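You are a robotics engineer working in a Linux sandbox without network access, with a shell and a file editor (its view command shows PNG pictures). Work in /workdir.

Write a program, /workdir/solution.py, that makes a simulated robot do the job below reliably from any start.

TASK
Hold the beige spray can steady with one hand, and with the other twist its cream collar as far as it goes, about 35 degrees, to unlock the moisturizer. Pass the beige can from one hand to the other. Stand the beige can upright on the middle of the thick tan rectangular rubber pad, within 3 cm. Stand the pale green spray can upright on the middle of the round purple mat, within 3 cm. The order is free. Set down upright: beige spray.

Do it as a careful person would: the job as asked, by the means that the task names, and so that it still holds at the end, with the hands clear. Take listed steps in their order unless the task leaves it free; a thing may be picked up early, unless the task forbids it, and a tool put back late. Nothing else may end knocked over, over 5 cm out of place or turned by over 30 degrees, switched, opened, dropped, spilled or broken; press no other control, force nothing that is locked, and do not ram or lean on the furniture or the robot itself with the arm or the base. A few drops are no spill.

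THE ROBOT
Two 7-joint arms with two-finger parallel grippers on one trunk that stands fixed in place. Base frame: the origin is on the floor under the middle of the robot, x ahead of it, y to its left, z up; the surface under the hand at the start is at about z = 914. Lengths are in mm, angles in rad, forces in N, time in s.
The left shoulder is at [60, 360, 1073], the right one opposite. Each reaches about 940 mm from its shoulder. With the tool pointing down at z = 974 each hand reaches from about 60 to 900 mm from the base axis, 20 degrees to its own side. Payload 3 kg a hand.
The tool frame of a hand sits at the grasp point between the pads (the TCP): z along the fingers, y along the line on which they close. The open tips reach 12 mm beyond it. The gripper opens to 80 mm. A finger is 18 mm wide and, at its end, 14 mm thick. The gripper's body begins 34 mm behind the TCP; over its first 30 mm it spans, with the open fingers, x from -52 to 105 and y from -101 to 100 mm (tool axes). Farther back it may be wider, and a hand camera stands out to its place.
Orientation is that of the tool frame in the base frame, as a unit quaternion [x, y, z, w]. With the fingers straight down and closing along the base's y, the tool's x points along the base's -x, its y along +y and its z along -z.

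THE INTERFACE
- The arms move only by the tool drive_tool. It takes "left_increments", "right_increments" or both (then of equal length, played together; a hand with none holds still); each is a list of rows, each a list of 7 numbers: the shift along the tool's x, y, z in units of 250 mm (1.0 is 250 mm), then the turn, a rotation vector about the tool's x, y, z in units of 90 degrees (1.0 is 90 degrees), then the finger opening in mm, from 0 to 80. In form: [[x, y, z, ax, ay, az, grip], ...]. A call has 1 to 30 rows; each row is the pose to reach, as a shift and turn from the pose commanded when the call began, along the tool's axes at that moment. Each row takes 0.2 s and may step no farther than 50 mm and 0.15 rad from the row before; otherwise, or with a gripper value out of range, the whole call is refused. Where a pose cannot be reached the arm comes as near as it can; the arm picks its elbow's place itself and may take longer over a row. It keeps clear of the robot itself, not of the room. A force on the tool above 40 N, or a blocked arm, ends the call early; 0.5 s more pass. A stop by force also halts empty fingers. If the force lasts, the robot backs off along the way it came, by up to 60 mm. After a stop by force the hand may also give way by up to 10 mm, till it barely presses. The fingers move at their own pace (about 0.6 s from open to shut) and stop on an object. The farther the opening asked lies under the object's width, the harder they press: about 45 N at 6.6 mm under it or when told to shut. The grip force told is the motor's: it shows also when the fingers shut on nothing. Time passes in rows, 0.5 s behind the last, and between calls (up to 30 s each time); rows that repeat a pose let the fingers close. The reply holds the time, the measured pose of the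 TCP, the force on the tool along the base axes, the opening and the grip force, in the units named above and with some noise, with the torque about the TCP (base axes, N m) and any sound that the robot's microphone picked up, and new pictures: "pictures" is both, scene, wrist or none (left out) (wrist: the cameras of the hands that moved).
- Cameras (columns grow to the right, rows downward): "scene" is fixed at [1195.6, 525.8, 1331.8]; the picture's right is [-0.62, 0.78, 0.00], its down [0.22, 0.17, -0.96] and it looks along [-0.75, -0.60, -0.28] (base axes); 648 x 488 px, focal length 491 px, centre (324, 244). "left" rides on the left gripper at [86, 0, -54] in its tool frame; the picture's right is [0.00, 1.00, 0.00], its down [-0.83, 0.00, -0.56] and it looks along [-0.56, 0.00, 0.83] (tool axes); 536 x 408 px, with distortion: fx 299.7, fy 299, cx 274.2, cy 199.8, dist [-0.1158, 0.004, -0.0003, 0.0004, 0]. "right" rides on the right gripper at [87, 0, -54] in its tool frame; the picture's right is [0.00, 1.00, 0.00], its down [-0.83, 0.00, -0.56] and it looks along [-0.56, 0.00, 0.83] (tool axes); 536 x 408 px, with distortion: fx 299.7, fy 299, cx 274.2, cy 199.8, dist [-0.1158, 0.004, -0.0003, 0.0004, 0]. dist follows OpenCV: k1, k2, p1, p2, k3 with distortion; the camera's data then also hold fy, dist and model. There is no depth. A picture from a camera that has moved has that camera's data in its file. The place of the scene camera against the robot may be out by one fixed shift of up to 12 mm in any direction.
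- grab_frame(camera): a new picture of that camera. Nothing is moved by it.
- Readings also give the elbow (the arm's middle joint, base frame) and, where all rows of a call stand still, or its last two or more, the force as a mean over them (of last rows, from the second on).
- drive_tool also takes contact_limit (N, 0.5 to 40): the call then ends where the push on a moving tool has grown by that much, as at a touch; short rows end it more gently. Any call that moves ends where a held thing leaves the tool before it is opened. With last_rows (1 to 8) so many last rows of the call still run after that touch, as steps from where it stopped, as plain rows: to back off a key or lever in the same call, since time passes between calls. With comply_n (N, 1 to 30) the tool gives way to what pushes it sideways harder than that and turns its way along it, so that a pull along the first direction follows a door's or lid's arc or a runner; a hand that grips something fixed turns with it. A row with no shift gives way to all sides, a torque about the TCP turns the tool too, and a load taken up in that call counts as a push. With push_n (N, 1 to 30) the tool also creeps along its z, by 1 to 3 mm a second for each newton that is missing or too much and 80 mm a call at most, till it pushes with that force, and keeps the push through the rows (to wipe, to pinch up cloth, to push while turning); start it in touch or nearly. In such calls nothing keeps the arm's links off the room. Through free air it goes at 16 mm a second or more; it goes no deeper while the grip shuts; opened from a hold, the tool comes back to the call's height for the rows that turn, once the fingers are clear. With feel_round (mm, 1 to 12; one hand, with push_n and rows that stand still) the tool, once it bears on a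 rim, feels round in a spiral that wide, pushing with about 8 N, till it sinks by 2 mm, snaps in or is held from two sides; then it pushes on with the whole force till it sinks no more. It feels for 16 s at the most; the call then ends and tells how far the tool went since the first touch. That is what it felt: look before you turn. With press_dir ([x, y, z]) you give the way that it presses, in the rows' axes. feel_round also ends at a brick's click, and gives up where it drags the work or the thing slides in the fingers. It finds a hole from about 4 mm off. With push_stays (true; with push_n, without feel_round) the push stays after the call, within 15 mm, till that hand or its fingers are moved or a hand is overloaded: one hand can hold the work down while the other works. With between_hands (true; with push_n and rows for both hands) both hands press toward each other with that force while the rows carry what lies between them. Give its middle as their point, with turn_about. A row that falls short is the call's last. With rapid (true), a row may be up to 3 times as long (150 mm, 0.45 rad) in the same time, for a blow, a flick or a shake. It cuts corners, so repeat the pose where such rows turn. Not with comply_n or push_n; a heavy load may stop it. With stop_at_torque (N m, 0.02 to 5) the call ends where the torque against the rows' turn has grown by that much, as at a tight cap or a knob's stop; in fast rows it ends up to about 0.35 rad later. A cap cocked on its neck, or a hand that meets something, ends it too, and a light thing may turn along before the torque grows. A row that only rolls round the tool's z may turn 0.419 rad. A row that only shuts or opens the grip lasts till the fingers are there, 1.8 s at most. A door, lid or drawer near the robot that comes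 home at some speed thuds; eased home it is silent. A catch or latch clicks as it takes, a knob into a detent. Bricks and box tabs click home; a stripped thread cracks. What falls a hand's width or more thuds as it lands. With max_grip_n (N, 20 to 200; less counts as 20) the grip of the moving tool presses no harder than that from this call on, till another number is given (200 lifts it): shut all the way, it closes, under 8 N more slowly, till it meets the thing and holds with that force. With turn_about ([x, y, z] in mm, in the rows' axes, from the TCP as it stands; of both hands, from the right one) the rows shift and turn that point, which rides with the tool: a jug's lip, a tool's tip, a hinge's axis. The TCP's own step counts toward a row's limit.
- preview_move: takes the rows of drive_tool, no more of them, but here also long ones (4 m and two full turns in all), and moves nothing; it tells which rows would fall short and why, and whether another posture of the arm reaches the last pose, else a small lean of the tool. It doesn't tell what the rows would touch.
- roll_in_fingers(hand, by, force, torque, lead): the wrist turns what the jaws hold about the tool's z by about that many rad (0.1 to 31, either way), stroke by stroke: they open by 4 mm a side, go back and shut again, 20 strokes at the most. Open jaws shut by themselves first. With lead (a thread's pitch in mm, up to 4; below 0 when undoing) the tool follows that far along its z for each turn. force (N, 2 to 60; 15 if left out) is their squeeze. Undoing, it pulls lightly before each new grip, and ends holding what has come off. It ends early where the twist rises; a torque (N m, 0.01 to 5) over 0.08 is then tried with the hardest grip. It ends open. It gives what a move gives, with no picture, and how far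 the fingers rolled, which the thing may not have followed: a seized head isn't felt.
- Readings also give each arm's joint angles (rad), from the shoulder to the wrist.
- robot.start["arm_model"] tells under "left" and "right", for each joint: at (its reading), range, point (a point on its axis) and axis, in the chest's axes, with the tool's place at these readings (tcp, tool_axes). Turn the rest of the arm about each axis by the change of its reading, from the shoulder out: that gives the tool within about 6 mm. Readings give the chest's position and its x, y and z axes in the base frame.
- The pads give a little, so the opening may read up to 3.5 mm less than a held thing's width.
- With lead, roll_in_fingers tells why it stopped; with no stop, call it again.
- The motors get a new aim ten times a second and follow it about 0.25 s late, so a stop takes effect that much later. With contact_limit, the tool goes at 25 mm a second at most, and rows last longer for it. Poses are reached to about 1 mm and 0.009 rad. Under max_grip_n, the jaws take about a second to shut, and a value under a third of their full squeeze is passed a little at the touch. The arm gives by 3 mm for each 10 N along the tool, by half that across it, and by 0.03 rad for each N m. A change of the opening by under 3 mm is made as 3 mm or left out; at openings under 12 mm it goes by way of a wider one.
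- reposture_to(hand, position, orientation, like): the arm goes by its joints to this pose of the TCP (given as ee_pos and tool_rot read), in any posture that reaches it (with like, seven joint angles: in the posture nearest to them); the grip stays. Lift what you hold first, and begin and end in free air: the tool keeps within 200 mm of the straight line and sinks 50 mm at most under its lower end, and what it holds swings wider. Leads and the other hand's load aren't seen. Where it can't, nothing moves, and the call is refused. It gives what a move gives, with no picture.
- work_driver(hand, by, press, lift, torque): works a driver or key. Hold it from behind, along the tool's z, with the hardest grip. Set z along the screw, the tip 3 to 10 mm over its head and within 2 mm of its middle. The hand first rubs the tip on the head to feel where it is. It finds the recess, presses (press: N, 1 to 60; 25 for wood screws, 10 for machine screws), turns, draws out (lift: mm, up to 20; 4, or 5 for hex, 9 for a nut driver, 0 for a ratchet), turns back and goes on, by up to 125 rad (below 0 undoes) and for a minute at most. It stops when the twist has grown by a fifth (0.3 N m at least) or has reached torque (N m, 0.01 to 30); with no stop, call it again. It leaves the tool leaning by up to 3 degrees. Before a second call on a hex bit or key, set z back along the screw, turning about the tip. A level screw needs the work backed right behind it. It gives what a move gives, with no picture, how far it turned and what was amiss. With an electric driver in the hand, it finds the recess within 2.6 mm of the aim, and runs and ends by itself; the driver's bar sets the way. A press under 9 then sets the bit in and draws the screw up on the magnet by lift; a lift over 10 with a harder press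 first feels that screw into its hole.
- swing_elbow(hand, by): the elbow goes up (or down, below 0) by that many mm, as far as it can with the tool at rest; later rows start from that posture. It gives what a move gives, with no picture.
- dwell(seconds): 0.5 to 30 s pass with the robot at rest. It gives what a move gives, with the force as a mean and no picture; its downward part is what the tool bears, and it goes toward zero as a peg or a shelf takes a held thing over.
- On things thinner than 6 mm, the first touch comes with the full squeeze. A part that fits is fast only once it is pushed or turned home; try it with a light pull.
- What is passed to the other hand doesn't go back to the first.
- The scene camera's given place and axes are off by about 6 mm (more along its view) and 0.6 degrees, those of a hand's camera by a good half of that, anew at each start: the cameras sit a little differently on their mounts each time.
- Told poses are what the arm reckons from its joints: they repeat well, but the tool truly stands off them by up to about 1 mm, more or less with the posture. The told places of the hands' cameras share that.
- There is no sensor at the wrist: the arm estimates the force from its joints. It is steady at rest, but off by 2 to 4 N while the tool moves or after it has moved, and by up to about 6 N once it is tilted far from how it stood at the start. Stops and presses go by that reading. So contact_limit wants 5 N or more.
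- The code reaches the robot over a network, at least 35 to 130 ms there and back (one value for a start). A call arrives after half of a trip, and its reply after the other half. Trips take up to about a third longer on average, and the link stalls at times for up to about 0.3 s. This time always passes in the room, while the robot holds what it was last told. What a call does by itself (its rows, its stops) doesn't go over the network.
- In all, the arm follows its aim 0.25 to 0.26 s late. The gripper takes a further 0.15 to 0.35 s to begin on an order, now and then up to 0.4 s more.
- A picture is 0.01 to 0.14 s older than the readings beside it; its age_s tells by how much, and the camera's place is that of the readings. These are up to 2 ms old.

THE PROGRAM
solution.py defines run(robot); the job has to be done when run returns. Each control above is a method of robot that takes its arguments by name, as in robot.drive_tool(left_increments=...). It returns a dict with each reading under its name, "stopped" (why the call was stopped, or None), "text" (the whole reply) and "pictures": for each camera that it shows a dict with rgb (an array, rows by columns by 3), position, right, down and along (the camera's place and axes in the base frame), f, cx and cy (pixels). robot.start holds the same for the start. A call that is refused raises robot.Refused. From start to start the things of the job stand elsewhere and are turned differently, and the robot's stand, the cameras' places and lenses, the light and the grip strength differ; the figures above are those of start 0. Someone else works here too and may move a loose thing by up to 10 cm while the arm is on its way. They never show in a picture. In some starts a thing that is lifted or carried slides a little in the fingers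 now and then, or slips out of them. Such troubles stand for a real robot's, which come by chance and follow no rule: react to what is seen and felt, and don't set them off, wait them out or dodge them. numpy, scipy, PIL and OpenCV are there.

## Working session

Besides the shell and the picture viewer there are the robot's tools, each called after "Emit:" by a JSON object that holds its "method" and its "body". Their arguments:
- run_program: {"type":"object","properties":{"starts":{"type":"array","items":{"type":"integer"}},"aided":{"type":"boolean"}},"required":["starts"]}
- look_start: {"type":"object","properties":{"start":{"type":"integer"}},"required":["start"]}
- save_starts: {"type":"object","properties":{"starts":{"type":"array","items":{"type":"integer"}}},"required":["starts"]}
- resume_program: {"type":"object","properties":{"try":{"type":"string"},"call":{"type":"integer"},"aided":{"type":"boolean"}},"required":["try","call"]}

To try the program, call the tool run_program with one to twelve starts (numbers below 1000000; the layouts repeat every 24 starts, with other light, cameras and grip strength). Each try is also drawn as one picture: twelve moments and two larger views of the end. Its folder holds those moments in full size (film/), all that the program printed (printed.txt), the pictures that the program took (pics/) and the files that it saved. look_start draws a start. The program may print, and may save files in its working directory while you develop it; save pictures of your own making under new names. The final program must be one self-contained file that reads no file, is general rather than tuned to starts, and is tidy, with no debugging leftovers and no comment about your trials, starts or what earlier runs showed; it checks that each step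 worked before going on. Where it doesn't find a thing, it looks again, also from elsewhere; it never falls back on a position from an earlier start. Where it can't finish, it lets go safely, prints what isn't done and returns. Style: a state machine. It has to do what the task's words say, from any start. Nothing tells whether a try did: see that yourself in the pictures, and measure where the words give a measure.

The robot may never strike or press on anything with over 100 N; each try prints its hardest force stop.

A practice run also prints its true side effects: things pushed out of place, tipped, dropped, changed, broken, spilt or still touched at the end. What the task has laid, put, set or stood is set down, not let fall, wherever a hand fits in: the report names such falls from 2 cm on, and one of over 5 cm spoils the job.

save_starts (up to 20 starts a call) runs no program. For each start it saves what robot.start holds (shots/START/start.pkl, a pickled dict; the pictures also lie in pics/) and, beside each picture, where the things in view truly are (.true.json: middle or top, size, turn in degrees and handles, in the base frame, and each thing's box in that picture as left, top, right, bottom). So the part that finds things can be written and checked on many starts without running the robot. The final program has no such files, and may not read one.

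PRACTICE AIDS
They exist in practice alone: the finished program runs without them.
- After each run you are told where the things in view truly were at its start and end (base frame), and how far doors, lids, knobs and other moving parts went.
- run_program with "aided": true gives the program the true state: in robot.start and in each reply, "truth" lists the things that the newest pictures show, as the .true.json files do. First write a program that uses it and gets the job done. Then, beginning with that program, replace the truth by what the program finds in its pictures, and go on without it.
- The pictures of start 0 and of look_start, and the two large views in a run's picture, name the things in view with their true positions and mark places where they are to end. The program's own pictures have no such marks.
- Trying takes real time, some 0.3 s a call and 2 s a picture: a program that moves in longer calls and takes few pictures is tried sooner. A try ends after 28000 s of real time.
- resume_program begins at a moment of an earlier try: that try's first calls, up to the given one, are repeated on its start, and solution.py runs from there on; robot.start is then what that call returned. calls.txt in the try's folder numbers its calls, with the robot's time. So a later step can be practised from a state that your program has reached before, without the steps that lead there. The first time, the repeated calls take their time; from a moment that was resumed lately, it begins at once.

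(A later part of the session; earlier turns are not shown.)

View /workdir/view/sheet.png

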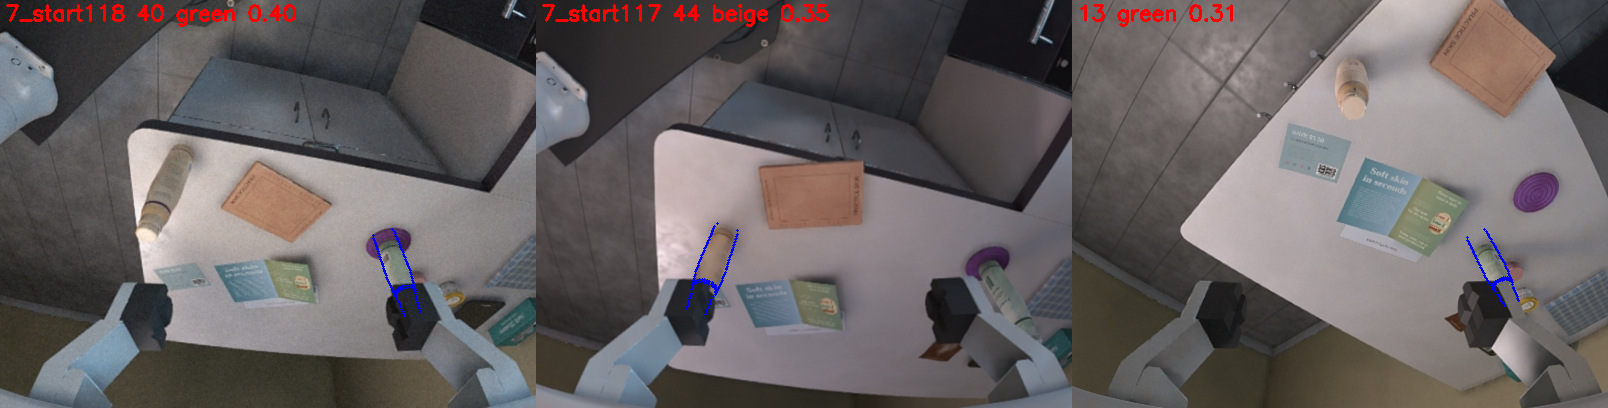

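```bash
cd /workdir/dev && wc -l src/*.py && cat src/00_head.py src/10_vision.py
```

```text
   57 src/00_head.py
  287 src/10_vision.py
   91 src/20_kin.py
  136 src/30_motion.py
   79 src/35_scene.py
  492 src/40_job.py
 1142 total
"""Unlock the beige spray can, pass it between the hands, and stand both cans on their mats.

Lengths are in mm, angles in rad, and places in the base frame unless a name says otherwise.
"""
import itertools
from collections import namedtuple
from contextlib import suppress
from enum import Enum, auto

import cv2
import numpy as np
from scipy.spatial.transform import Rotation

UP = np.array([0.0, 0.0, 1.0])
HANDS = ("left", "right")
OTHER = {"left": "right", "right": "left"}
COUNTER = 914.0

CAN_RADIUS = 26.0
CAN_HEIGHT = 223.0
CAN_MIDDLE = 100.0
COLLAR_WIDTH = 33.0
COLLAR_TRAVEL = np.radians(35.0)
GOAL = {"beige": "pad", "green": "mat"}
THICKNESS = {"pad": 12.0, "mat": 9.0}

Pose = namedtuple("Pose", "pos rot")
Can = namedtuple("Can", "foot axis")
Flat = namedtuple("Flat", "middle heading")


def unit(v):
    return v / np.maximum(np.linalg.norm(v, axis=-1, keepdims=True), 1e-9)


def level(heading):
    """The horizontal unit vector with this heading."""
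    return np.array([np.cos(heading), np.sin(heading), 0.0])


def heading_of(v):
    return np.arctan2(v[1], v[0])


def turn(rotvec):
    return Rotation.from_rotvec(rotvec).as_matrix()


def tilt_of(can):
    return np.arccos(np.clip(can.axis[2], -1.0, 1.0))


def gap(a, b):
    """The distance between two points as seen from above."""
    return np.hypot(a[0] - b[0], a[1] - b[1])


# ---------------------------------------------------------------- seeing

# Hues as (log red/green, log green/blue), counted from the counter's white; how far they may stray
# to the side; and at how many times their strength they are taken for something else.
HUE = {"beige": (0.10, 0.13), "green": (-0.07, 0.06), "pad": (0.22, 0.18), "mat": (0.40, -0.52)}
HUE_LEEWAY = {"beige": 0.055, "green": 0.07, "pad": 0.07, "mat": 0.115}
HUE_LIMIT = {"beige": 1.75, "green": 2.5, "pad": 2.5, "mat": 2.5}
# The can's radius over its height, and the heights of its dark stripes: band, ring and the gap under the button.
PROFILE = np.array([[0, 22.0], [4, 25.0], [10, 26.0], [120, 26.0], [140, 24.8], [168, 21.5], [183, 19.6],
                    [190, 17.2], [208, 16.8], [211, 15.6], [CAN_HEIGHT, 15.6]])
BAND, RING, NECK = (169.4, 174.0), (19.0, 22.0), (209.7, 212.3)
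PAD_HALF = (100.0, 75.0)
MAT_RADIUS = 58.0
# The corner where a finger's black pad meets its white body, in the tool frame with the jaws shut.
PAD_CORNER = np.array([8.8, 9.5, -4.2])
BLURS = (4.0, 4.0, 2.8, 2.8, 2.0, 2.0, 1.4, 1.4, 1.0, 1.0, 0.7, 0.7, 0.5, 0.5)
AREA_X, AREA_Y = (150.0, 1080.0), (-560.0, 640.0)


def area_grid(step):
    x, y = np.meshgrid(np.arange(*AREA_X, step), np.arange(*AREA_Y, step), indexing="ij")
    return np.stack([x, y, np.full_like(x, COUNTER)], axis=-1)


def sample(image, pixels):
    """Reads an image at an array of pixel places of shape (rows, columns, 2)."""
    pixels = pixels.astype(np.float32)
    return np.concatenate([cv2.remap(image, pixels[first:first + 30000], None, cv2.INTER_LINEAR,
                                     borderMode=cv2.BORDER_REPLICATE)
                           for first in range(0, len(pixels), 30000)])


class View:
    """One picture of a hand camera, taken from `position`."""

    def __init__(self, picture, position):
        self.picture, self.position = picture, position
        self.axes = np.array([picture["right"], picture["down"], picture["along"]]).T
        smooth = cv2.GaussianBlur(picture["rgb"].astype(np.float32), (0, 0), 0.7)
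        red, green, blue = np.moveaxis(np.log(smooth + 12.0), -1, 0)
        self.colour = np.dstack([red - green, green - blue, (red + green + blue) / 3])
        self.slopes = {}
        self.hue = cv2.GaussianBlur(self.colour[..., :2], (0, 0), 1.0) - self._white()

    def _white(self):
        pixels, seen = self.project(area_grid(15.0))
        colours = sample(self.colour, pixels)[seen]
        colours = colours[np.hypot(colours[:, 0] - 0.04, colours[:, 1] - 0.01) < 0.16]
        if len(colours) < 30:
            return np.float32([0.04, 0.01])
        return np.median(colours[colours[:, 2] >= np.median(colours[:, 2]), :2], axis=0)

    def project(self, points):
        """Pixel places of the points, and whether they lie in the picture."""
        p = self.picture
        local = (points - self.position) @ self.axes
        flat = local[..., :2] / np.maximum(local[..., 2:], 1.0)
        square = (flat ** 2).sum(axis=-1, keepdims=True)
        k1, k2 = p.get("dist", (0.0, 0.0))[:2]
        bounded = np.minimum(square, 2.0)
        pixels = flat * (1 + k1 * bounded + k2 * bounded ** 2) * (p["f"], p.get("fy", p["f"])) + (p["cx"], p["cy"])
        rows, columns = self.colour.shape[:2]
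        return pixels, (local[..., 2] > 5.0) & (pixels > 1).all(-1) & (pixels < (columns - 2, rows - 2)).all(-1)

    def likeness(self, name):
        """An image that is 1 where the hue is the thing's and 0 where it is not."""
        wanted = np.float32(HUE[name])
        size = np.linalg.norm(wanted)
        along = self.hue @ wanted / size ** 2
        aside = np.abs(self.hue @ np.float32([wanted[1], -wanted[0]])) / size
        return (np.clip(3.0 * along - 1.0, 0, 1) * np.clip(2.5 * (HUE_LIMIT[name] - along), 0, 1)
                * np.clip(2.0 - aside / HUE_LEEWAY[name], 0, 1)).astype(np.float32)

    def contrast(self, points, tangents, blur):
        """The steps in colour across and along lines through the points, blurred by so many mm; and which are seen."""
        distance = np.linalg.norm(points.reshape(-1, 3).mean(axis=0) - self.position)
        sigma = 2.0 ** (np.round(2 * np.log2(np.clip(blur * self.picture["f"] / distance, 1.0, 16.0))) / 2)
        if sigma not in self.slopes:
            image = cv2.GaussianBlur(self.colour, (0, 0), sigma) * np.float32([2.0, 2.0, 1.0]) * np.float32(2.5 * sigma)
            self.slopes[sigma] = np.gradient(image, axis=(1, 0))
        pixels, seen = self.project(points)
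        way = unit(self.project(points + tangents)[0] - pixels)
        by_column, by_row = (sample(slope, pixels) for slope in self.slopes[sigma])
        return (by_column * way[..., 1:] - by_row * way[..., :1],
                by_column * way[..., :1] + by_row * way[..., 1:], seen)


def climb(score, start, spread, blurs, count=160):
    """Maximises score(batch, blur) around `start` by drawing, keeping the best and drawing closer."""
    random = np.random.default_rng(0)
    best, scatter = np.array(start, float), np.diag(np.square(spread))
    for blur in blurs:
        batch = np.vstack([best, random.multivariate_normal(best, scatter, count)])
        elite = batch[np.argsort(-score(batch, blur))[:count // 8]]
        offsets = elite - best
        scatter = 0.8 * offsets.T @ offsets / len(elite) + 0.15 * scatter
        best = elite[:count // 16].mean(axis=0)
    return best


def find_mount(picture, tool, opening):
    """Where a hand's camera truly sits in the tool frame, from where it shows the two finger pads."""
    view = View(picture, np.array(picture["position"]))
    points, tangents, signs = [], [], []
    for side in (-1.0, 1.0):
        corner = (PAD_CORNER + (0.0, opening / 2, 0.0)) * (1.0, side, 1.0)
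        for way, length, sign in (((0, 0, 1.0), 11.0, -side), ((-1.0, 0, 0), 14.0, side)):
            for step in np.linspace(1.0, length, 10):
                points.append(tool.pos + tool.rot @ (corner + np.multiply(way, step)))
                tangents.append(tool.rot @ way)
                signs.append(sign)

    def score(shifts, blur):
        across, _, _ = view.contrast(np.array(points) - (shifts @ tool.rot.T)[:, None], np.array(tangents), blur)
        return np.sqrt(np.maximum((across[..., 2] * signs).reshape(-1, 4, 10).mean(axis=2), 0.0)).mean(axis=1)

    shifts = np.array(list(itertools.product(np.arange(-10.0, 10.1, 1.0), repeat=3)))
    shift = climb(score, shifts[score(shifts, 0.7).argmax()], [0.7] * 3, [0.3] * 6)
    told = tool.rot.T @ (view.position - tool.pos)
    return told + shift if score(shift[None], 0.3)[0] > 0.45 else told


def outside(name, flat, points):
    """How far points lie outside the outline of the pad or the mat; negative on it."""
    along = (points - flat.middle) @ level(flat.heading)
    across = (points - flat.middle) @ level(flat.heading + np.pi / 2)
    if name == "mat":
        return np.hypot(along, across) - MAT_RADIUS
    return np.maximum(np.abs(along) - PAD_HALF[0], np.abs(across) - PAD_HALF[1])


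def find_flat(view, name):
    """The best match for the pad or the mat, with a rating from 0 to 1 that is low if the picture cuts it off."""
    cell = 3.0
    grid = area_grid(cell)
    pixels, seen = view.project(grid + UP * THICKNESS[name] / 2)
    ground = ((sample(view.likeness(name), pixels) - 0.5) * seen).astype(np.float32)
    patch = grid[:93, :93]
    flat, rating = None, 0.0
    for heading in np.radians(np.arange(0, 180, 4) if name == "pad" else [0]):
        beyond = outside(name, Flat(patch[46, 46], heading), patch)
        inner, outer = (beyond > -14) & (beyond <= 0), (beyond > 0) & (beyond < 12)
        match = cv2.filter2D(ground, -1, np.float32(inner / inner.sum() - outer / outer.sum()),
                             borderType=cv2.BORDER_CONSTANT)
        place = np.unravel_index(match.argmax(), match.shape)
        if match[place] > rating:
            flat, rating = Flat(grid[place] + UP * THICKNESS[name], heading), float(match[place])
    return flat, rating and rating * seen[np.abs(outside(name, flat, grid)) < cell].mean() ** 2


def can_surface(view, cans, heights, bearings=None):
    """Points on a batch of cans with their outward normals: on the outline, or at bearings from the camera."""
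    foot, axis = cans.foot[:, None], cans.axis[:, None]
    to_camera = view.position - foot
    camera_height = (to_camera * axis).sum(axis=-1)
    to_camera = to_camera - camera_height[..., None] * axis
    front = unit(to_camera)
    radius = np.interp(heights, *PROFILE.T)
    slope = (np.interp(heights + 2, *PROFILE.T) - np.interp(heights - 2, *PROFILE.T)) / 4
    limit = np.arccos(np.clip((radius - slope * (heights - camera_height)) / np.linalg.norm(to_camera, axis=-1), -1, 1))
    angle = (limit * bearings)[..., None]
    outward = front * np.cos(angle) + np.cross(axis, front) * np.sin(angle)
    return foot + axis * heights[:, None] + outward * radius[:, None], outward


def can_edges(view, cans, blur):
    """For a batch of cans: how plainly the outline and the three stripes show, each with its share in the picture."""
    def plain(step):
        return step / (np.abs(step) + 0.12)

    def mean(values, seen):
        return (values * seen).sum(axis=1) / np.maximum(seen.sum(axis=1), 1), seen.mean(axis=1)

    heights = np.repeat(np.r_[np.linspace(12, 182, 22), 195, 201, 206, 215], 2)
    points, _ = can_surface(view, cans, heights, np.resize([-1.0, 1.0], len(heights)))
    across, along, seen = view.contrast(points, cans.axis[:, None], blur)
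    found = [mean(plain(np.maximum(np.linalg.norm(across, axis=-1) - np.linalg.norm(along, axis=-1), 0.0)), seen)]
    for stripe in (BAND, RING, NECK):
        heights = np.repeat(stripe, 9)
        points, outward = can_surface(view, cans, heights, np.tile(np.linspace(-0.75, 0.75, 9), 2))
        across, _, seen = view.contrast(points, np.cross(cans.axis[:, None], outward), blur)
        found.append(mean(plain(across[..., 2] * np.repeat([-1.0, 1.0], 9)), seen))
    return np.array(found)


def edge_score(view, cans, blur):
    """The evidence for each can of a batch; what is out of the picture counts neither for nor against."""
    plainness, share = np.moveaxis(can_edges(view, cans, blur), 1, 0)
    return np.array([1.0, 0.5, 0.15, 0.3]) @ ((plainness - np.array([[0.35], [0.35], [0.1], [0.1]])) * share)


def colour_score(view, cans, likeness):
    """For a batch of cans: the likeness on them, and the likeness just beside them."""
    heights = np.repeat(np.linspace(25, 160, 7), 2)
    sides = np.resize([-1.0, 1.0], len(heights))
    points, outward = can_surface(view, cans, heights, sides)
    found = []
    for offset in (-13.0, 11.0):
        pixels, seen = view.project(points + outward * offset)
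        found.append((sample(likeness, pixels) * seen).mean(axis=1))
    return found


def batch_of(can):
    return Can(can.foot[None], can.axis[None])


def fit_can(view, guess, spread, blurs=BLURS):
    """Fits a can's pose to the picture. Each row of `spread` is a way it may differ: (shift, turn)."""
    spread = np.array(spread, float)

    def cans(batch):
        change = batch @ spread
        axis = turn(change[:, 3:]) @ guess.axis
        return Can(guess.foot + change[:, :3] + (guess.axis - axis) * CAN_MIDDLE, axis)

    def score(batch, blur):
        return edge_score(view, cans(batch), blur) - 0.002 * (batch ** 2).sum(axis=1)

    best = cans(climb(score, np.zeros(len(spread)), np.ones(len(spread)), blurs)[None])
    return Can(best.foot[0], best.axis[0])


def fit_standing(view, foot, shift, blurs=BLURS):
    return fit_can(view, Can(foot, UP), np.eye(3, 6) * [[shift], [shift], [1.0]], blurs)


def upright(feet):
    return Can(feet, np.tile(UP, (len(feet), 1)))


def which_can(view, can):
    """Tells the cans apart by their bands: the beige can's is purple, the green can's is dark green."""
    points, _ = can_surface(view, batch_of(can), np.full(9, np.mean(BAND)), np.linspace(-0.6, 0.6, 9))
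    return "beige" if np.median(sample(view.hue, view.project(points)[0])[..., 0]) > 0.0 else "green"


def find_can(view, name, feet):
    """The best match for a can that stands at one of these places, with a rating from 0 to 1."""
    likeness = view.likeness(name)
    on, beside = colour_score(view, upright(feet), likeness)
    likely = np.argsort(0.4 * beside - on)[:1200]
    feet = feet[likely]
    rough = 0.5 * (on - 0.4 * beside)[likely] + edge_score(view, upright(feet), 2.8)
    best = (None, 0.0)
    for _ in range(5):
        if not np.isfinite(rough).any():
            break
        foot = feet[rough.argmax()]
        rough[np.linalg.norm(feet - foot, axis=1) < 25] = -np.inf
        can = fit_standing(view, foot, 7.0, BLURS[2:])
        (outline, outline_share), (band, band_share) = can_edges(view, batch_of(can), 1.0)[:2, :, 0]
        on, beside = colour_score(view, batch_of(can), likeness)
        rating = np.cbrt(outline * outline_share * max(band, 0.0) * band_share * max(on[0] - 0.4 * beside[0], 0.0))
        if rating > best[1] and which_can(view, can) == name:
            best = (can, float(rating))
    return best


def track_can(view, name, foot):
    """This can as it stands near `foot`, seen from close by; None if it isn't there."""
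    steps = np.arange(-27.0, 27.1, 3.0)
    feet = foot + np.array(list(itertools.product(steps, steps, [0.0])))
    can = fit_standing(view, feet[edge_score(view, upright(feet), 2.0).argmax()], 3.0, BLURS[4:])
    (outline, outline_share), (band, band_share) = can_edges(view, batch_of(can), 0.7)[:2, :, 0]
    plain = outline_share > 0.4 and band_share > 0.7 and outline + band > 1.0
    return can if plain and which_can(view, can) == name else None


def fit_held(view, guess, tool):
    """The pose of a can that was last seen as `guess` and may since have slid or swung in the fingers."""
    _, closing, ahead = tool.rot.T
    swings = np.arange(-0.18, 0.19, 0.06)
    changes = np.array(list(itertools.product(np.arange(-10.0, 66.0, 2.0), (-4.0, 0.0, 4.0), swings, swings)))
    swing = turn(changes[:, 2:3] * closing + changes[:, 3:] * ahead)
    feet = guess.foot - changes[:, :1] * guess.axis - tool.pos
    cans = Can(tool.pos + np.einsum("nij,nj->ni", swing, feet) + changes[:, 1:2] * ahead, swing @ guess.axis)
    starts = [guess] + [Can(cans.foot[i], cans.axis[i]) for i in np.argsort(-edge_score(view, cans, 1.4))[:2]]
    still = np.zeros(3)
    spread = [[*3.0 * guess.axis, *still], [*3.0 * ahead, *still], [*1.5 * closing, *still],
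              [*still, *0.05 * closing], [*still, *0.04 * ahead]]
    fits = [fit_can(view, start, spread, BLURS[4:]) for start in starts]
    can = max(fits, key=lambda fit: edge_score(view, batch_of(fit), 0.7)[0])
    if can_edges(view, batch_of(can), 0.7)[1].prod() < 0.3:
        # With the band out of the picture, the outline alone doesn't show a slide.
        return Can(can.foot + can.axis * ((guess.foot - can.foot) @ can.axis), can.axis)
    return can
```

```bash
cd /workdir/dev && cat src/20_kin.py src/30_motion.py
```

```text
# ---------------------------------------------------------------- arm model

def side_grip(heading, pitch=0.0):
    """Tool orientation with level jaws and the camera on top, pitched down by `pitch`."""
    z = level(heading) * np.cos(pitch) - UP * np.sin(pitch)
    y = level(heading - np.pi / 2)
    return np.column_stack([np.cross(y, z), y, z])


def top_grip(heading, lean=0.0):
    """Tool orientation with the fingers down and the camera looking along `heading`."""
    return side_grip(heading + np.pi, np.pi / 2 - lean)


def shifted(pose, ahead=0.0, up=0.0):
    """The pose moved along the fingers and upward."""
    return Pose(pose.pos + pose.rot[:, 2] * ahead + UP * up, pose.rot)


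class Arm:
    """Kinematics of one arm, for whole batches of postures, with balls for its body."""

    def __init__(self, start, hand):
        model = start["arm_model"][hand]
        axes, chest = np.array(start["chest axes"]).T, np.array(start["chest position"])
        self.home = np.array(model["at"])
        self.low, self.high = np.array(model["range"]).T
        self.points = np.array(model["point"]) @ axes.T + chest
        self.axes = unit(np.array(model["axis"]) @ axes.T)
        self.tool = Pose(axes @ model["tcp"] + chest,
                         Rotation.from_matrix(axes @ np.array(model["tool_axes"]).T).as_matrix())
        self.skew = np.array([np.cross(np.eye(3), axis) for axis in self.axes])
        self.shoulder = self.points[0]
        self.links, self.centres, self.radii = map(np.array, zip(*self._body()))
        self.is_finger = self.radii < 20

    def _body(self):
        """Rows of (joint that carries it, centre, radius)."""
        shoulder, _, upper, elbow, wrist, _, flange = self.points
        elbow_axis, wrist_axis, along = self.axes[3], self.axes[5], self.tool.rot[:, 2]
        fore = self.axes[4] * np.sign(self.axes[4] @ (wrist - elbow))
        knuckle = flange - along * (along @ (flange - wrist))
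        body = [(1, 0.55 * shoulder + 0.45 * upper, 66), (2, 0.3 * shoulder + 0.7 * upper, 62),
                (2, elbow + 50 * elbow_axis, 62), (3, elbow - 50 * elbow_axis, 62),
                (3, wrist - 290 * fore, 62), (4, wrist - 220 * fore, 58),
                (4, wrist - 150 * fore + 65 * wrist_axis, 45), (4, wrist - 75 * fore + 85 * wrist_axis, 42),
                (4, wrist + 75 * wrist_axis, 56), (5, wrist, 56),
                (5, knuckle - 30 * along, 52), (5, knuckle + 15 * along, 48)]
        hand = [((0, 0, -135), 50), ((0, 50, -125), 36), ((0, -50, -125), 36),
                ((80, 0, -60), 28), ((50, 0, -90), 30)]
        hand += [((0, y, z), 33) for y in (-75, -38, 0, 38, 75) for z in (-64, -95)]
        hand += [((0, y, z), 13) for y in (-50, 50) for z in (-20, 0)]
        return body + [(6, self.tool.pos + self.tool.rot @ at, radius) for at, radius in hand]

    def _frames(self, q):
        angle = (q - self.home)[..., None, None]
        joint = np.eye(3) + np.sin(angle) * self.skew + (1 - np.cos(angle)) * (self.skew @ self.skew)
        rots, shifts = np.empty((len(q), 7, 3, 3)), np.empty((len(q), 7, 3))
        rot, shift = np.eye(3), np.zeros(3)
        for i in range(7):
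            turned = rot @ joint[:, i]
            rot, shift = turned, shift + (rot - turned) @ self.points[i]
            rots[:, i], shifts[:, i] = rot, shift
        return rots, shifts

    def balls(self, q):
        rots, shifts = self._frames(q)
        return np.einsum("nijk,ik->nij", rots[:, self.links], self.centres) + shifts[:, self.links]

    def solve(self, q, pos, rot, rounds):
        """Least-motion steps toward tool poses; gives the postures and how far they miss, in mm."""
        lever = 300.0
        for step in range(rounds + 1):
            rots, shifts = self._frames(q)
            tcp = rots[:, 6] @ self.tool.pos + shifts[:, 6]
            twist = Rotation.from_matrix(rot @ (rots[:, 6] @ self.tool.rot).transpose(0, 2, 1)).as_rotvec()
            error = np.concatenate([(pos - tcp) / lever, twist], axis=1)
            if step == rounds:
                return q, np.linalg.norm(error, axis=1) * lever
            axes = np.einsum("nijk,ik->nij", rots, self.axes)
            points = np.einsum("nijk,ik->nij", rots, self.points) + shifts
            jac = np.concatenate([np.cross(axes, tcp[:, None] - points) / lever, axes], axis=2)
            normal = jac.transpose(0, 2, 1) @ jac + 5e-4 * np.eye(6)
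            change = (jac @ np.linalg.solve(normal, error[..., None]))[..., 0]
            change *= np.minimum(1.0, 0.35 / (np.abs(change).max(axis=1, keepdims=True) + 1e-9))
            q = np.clip(q + change, self.low, self.high)

    def margin(self, q):
        return np.minimum(q - self.low, self.high - q).min(axis=-1)


# ---------------------------------------------------------------- moving

OPEN, SHUT = 80.0, 0.0
FREE_STEP, CARRY_STEP, FINE_STEP = 40.0, 16.0, 8.0
MAST = Can(np.array([0.0, 0.0, 700.0]), UP)


class Trouble(Exception):
    """A step did not work out; the job looks again and goes on from what it sees."""


class NoWay(Trouble):
    """None of the moves considered is clear and in reach; nothing has moved."""


def distance_to_rod(points, rod, length):
    along = np.clip((points - rod.foot) @ rod.axis, 0.0, length)
    return np.linalg.norm(points - rod.foot - along[..., None] * rod.axis, axis=-1)


class Body:
    """The two arms: readings, straight tool moves, and a rating of moves before they are made."""

    def __init__(self, robot):
        self.robot = robot
        self.reading = robot.start
        self.arms = {hand: Arm(robot.start, hand) for hand in HANDS}
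        self.opening = {hand: OPEN for hand in HANDS}

    def pose(self, hand):
        return Pose(np.array(self.reading[hand + "_ee_pos"]),
                    Rotation.from_quat(self.reading[hand + "_tool_rot"]).as_matrix())

    def joints(self, hand):
        return np.array([self.reading[hand + "_joint angles"]])

    def width(self, hand):
        return self.reading[hand + "_grip_width"]

    def play(self, hand, poses, **options):
        """Drives through these poses, one a row; gives the reason if the call was stopped."""
        for first in range(0, len(poses), 30):
            now = self.pose(hand)
            rows = [[*(now.rot.T @ (pose.pos - now.pos) / 250.0).tolist(),
                     *(Rotation.from_matrix(now.rot.T @ pose.rot).as_rotvec() / (np.pi / 2)).tolist(),
                     self.opening[hand]] for pose in poses[first:first + 30]]
            self.reading = self.robot.drive_tool(**{hand + "_increments": rows}, **options)
            if self.reading["stopped"]:
                return self.reading["stopped"]
        return None

    def rows(self, hand, route, step, turn_step=0.11):
        """Cuts straight legs through the route's poses into rows."""
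        rows, here = [], self.pose(hand)
        for goal in route:
            shift = goal.pos - here.pos
            twist = Rotation.from_matrix(goal.rot @ here.rot.T).as_rotvec()
            count = int(np.ceil(max(np.linalg.norm(shift) / step, np.linalg.norm(twist) / turn_step, 0.1)))
            rows += [Pose(here.pos + shift * k / count, turn(twist * k / count) @ here.rot)
                     for k in range(1, count + 1)]
            here = goal
        return rows

    def move(self, hand, route, step=FREE_STEP):
        rows = self.rows(hand, route, step)
        stopped = self.play(hand, rows + rows[-1:])
        if stopped:
            raise Trouble(f"the {hand} arm was stopped: {stopped}")
        if np.linalg.norm(self.pose(hand).pos - route[-1].pos) > 8.0:
            raise Trouble(f"the {hand} arm fell short")

    def set_jaws(self, hand, opening, **options):
        self.opening[hand] = opening
        self.reading = self.robot.drive_tool(**{hand + "_increments": [[0.0] * 6 + [opening]]}, **options)

    def ease(self, hand, q, cans):
        """How much room postures leave: 1 is ample, 0 is none."""
        arm, other = self.arms[hand], self.arms[OTHER[hand]]
        balls = arm.balls(q)
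        ease = np.minimum(arm.margin(q) / 0.45, ((balls[..., 2] - arm.radii).min(axis=1) - COUNTER) / 55.0)
        for can in cans:
            room = distance_to_rod(balls, can, CAN_HEIGHT - 15.0) - CAN_RADIUS - arm.radii
            ease = np.minimum(ease, room.min(axis=1) / 50.0)
        ease = np.minimum(ease, (distance_to_rod(balls, MAST, 900.0) - 45.0 - arm.radii).min(axis=1) / 50.0)
        own = distance_to_rod(balls[:, 8:], Can(arm.shoulder - 330.0 * UP, UP), 330.0) - 110.0 - arm.radii[8:]
        ease = np.minimum(ease, own.min(axis=1) / 50.0)
        theirs = other.balls(self.joints(OTHER[hand]))[0]
        square = (balls ** 2).sum(-1)[..., None] + (theirs ** 2).sum(-1) - 2 * balls @ theirs.T
        room = np.sqrt(np.maximum(square, 0.0)) - arm.radii[:, None] - other.radii
        room += 25.0 * (arm.is_finger[:, None] | other.is_finger)
        return np.minimum(np.minimum(ease, room.min(axis=(1, 2)) / 35.0), 1.0)

    def rate(self, hand, routes, cans):
        """Follows routes of equal length in the model; `cans` lists the obstacles of each leg.

        Gives the least ease along each route and its joint travel.
        """
        arm, count = self.arms[hand], len(routes)
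        q = np.repeat(self.joints(hand), count, axis=0)
        ease, travel = np.ones(count), np.zeros(count)
        here = self.pose(hand)
        for leg, obstacles in enumerate(cans):
            goal = Pose(*map(np.array, zip(*(route[leg] for route in routes))))
            shift = goal.pos - here.pos
            twist = Rotation.from_matrix(goal.rot @ np.swapaxes(here.rot, -1, -2)).as_rotvec()
            steps = int(max(np.linalg.norm(shift, axis=1).max() / 30, np.linalg.norm(twist, axis=1).max() / 0.1)) + 1
            for k in range(1, steps + 1):
                after, miss = arm.solve(q, here.pos + shift * k / steps, turn(twist * k / steps) @ here.rot, 2)
                stride = np.abs(after - q).max(axis=1)
                travel += np.linalg.norm(after - q, axis=1)
                q = after
                now = np.minimum.reduce([self.ease(hand, q, obstacles), 1.1 - miss / 3.0, 1.8 - stride / 0.3])
                ease = np.minimum(ease, now if leg or k == steps else np.where(now > 0, now + 1.0 / k, now))
            here = goal
        return ease, travel

    def choose(self, hand, routes, cans, costs=0.0):
        """The index of the best of these routes."""
        ease, travel = self.rate(hand, routes, cans)
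        best = int(np.argmax(np.where(ease > 0.05, ease - 0.03 * travel - costs, -np.inf)))
        if ease[best] <= 0.05:
            raise NoWay(f"the {hand} arm has no clear way")
        return best

    def ways_to(self, hand, goal):
        """Routes of three legs to a pose: straight there, or up, across and down."""
        here = self.pose(hand)
        middle = Rotation.from_matrix(goal.rot @ here.rot.T).as_rotvec() / 2
        halfway = Pose((here.pos + goal.pos) / 2, turn(middle) @ here.rot)
        ways = [[here, halfway, goal]]
        for height in (COUNTER + 320.0, COUNTER + 420.0):
            ways.append([shifted(here, up=max(0.0, height - here.pos[2])),
                         shifted(goal, up=max(0.0, height - goal.pos[2])), goal])
        return ways
```

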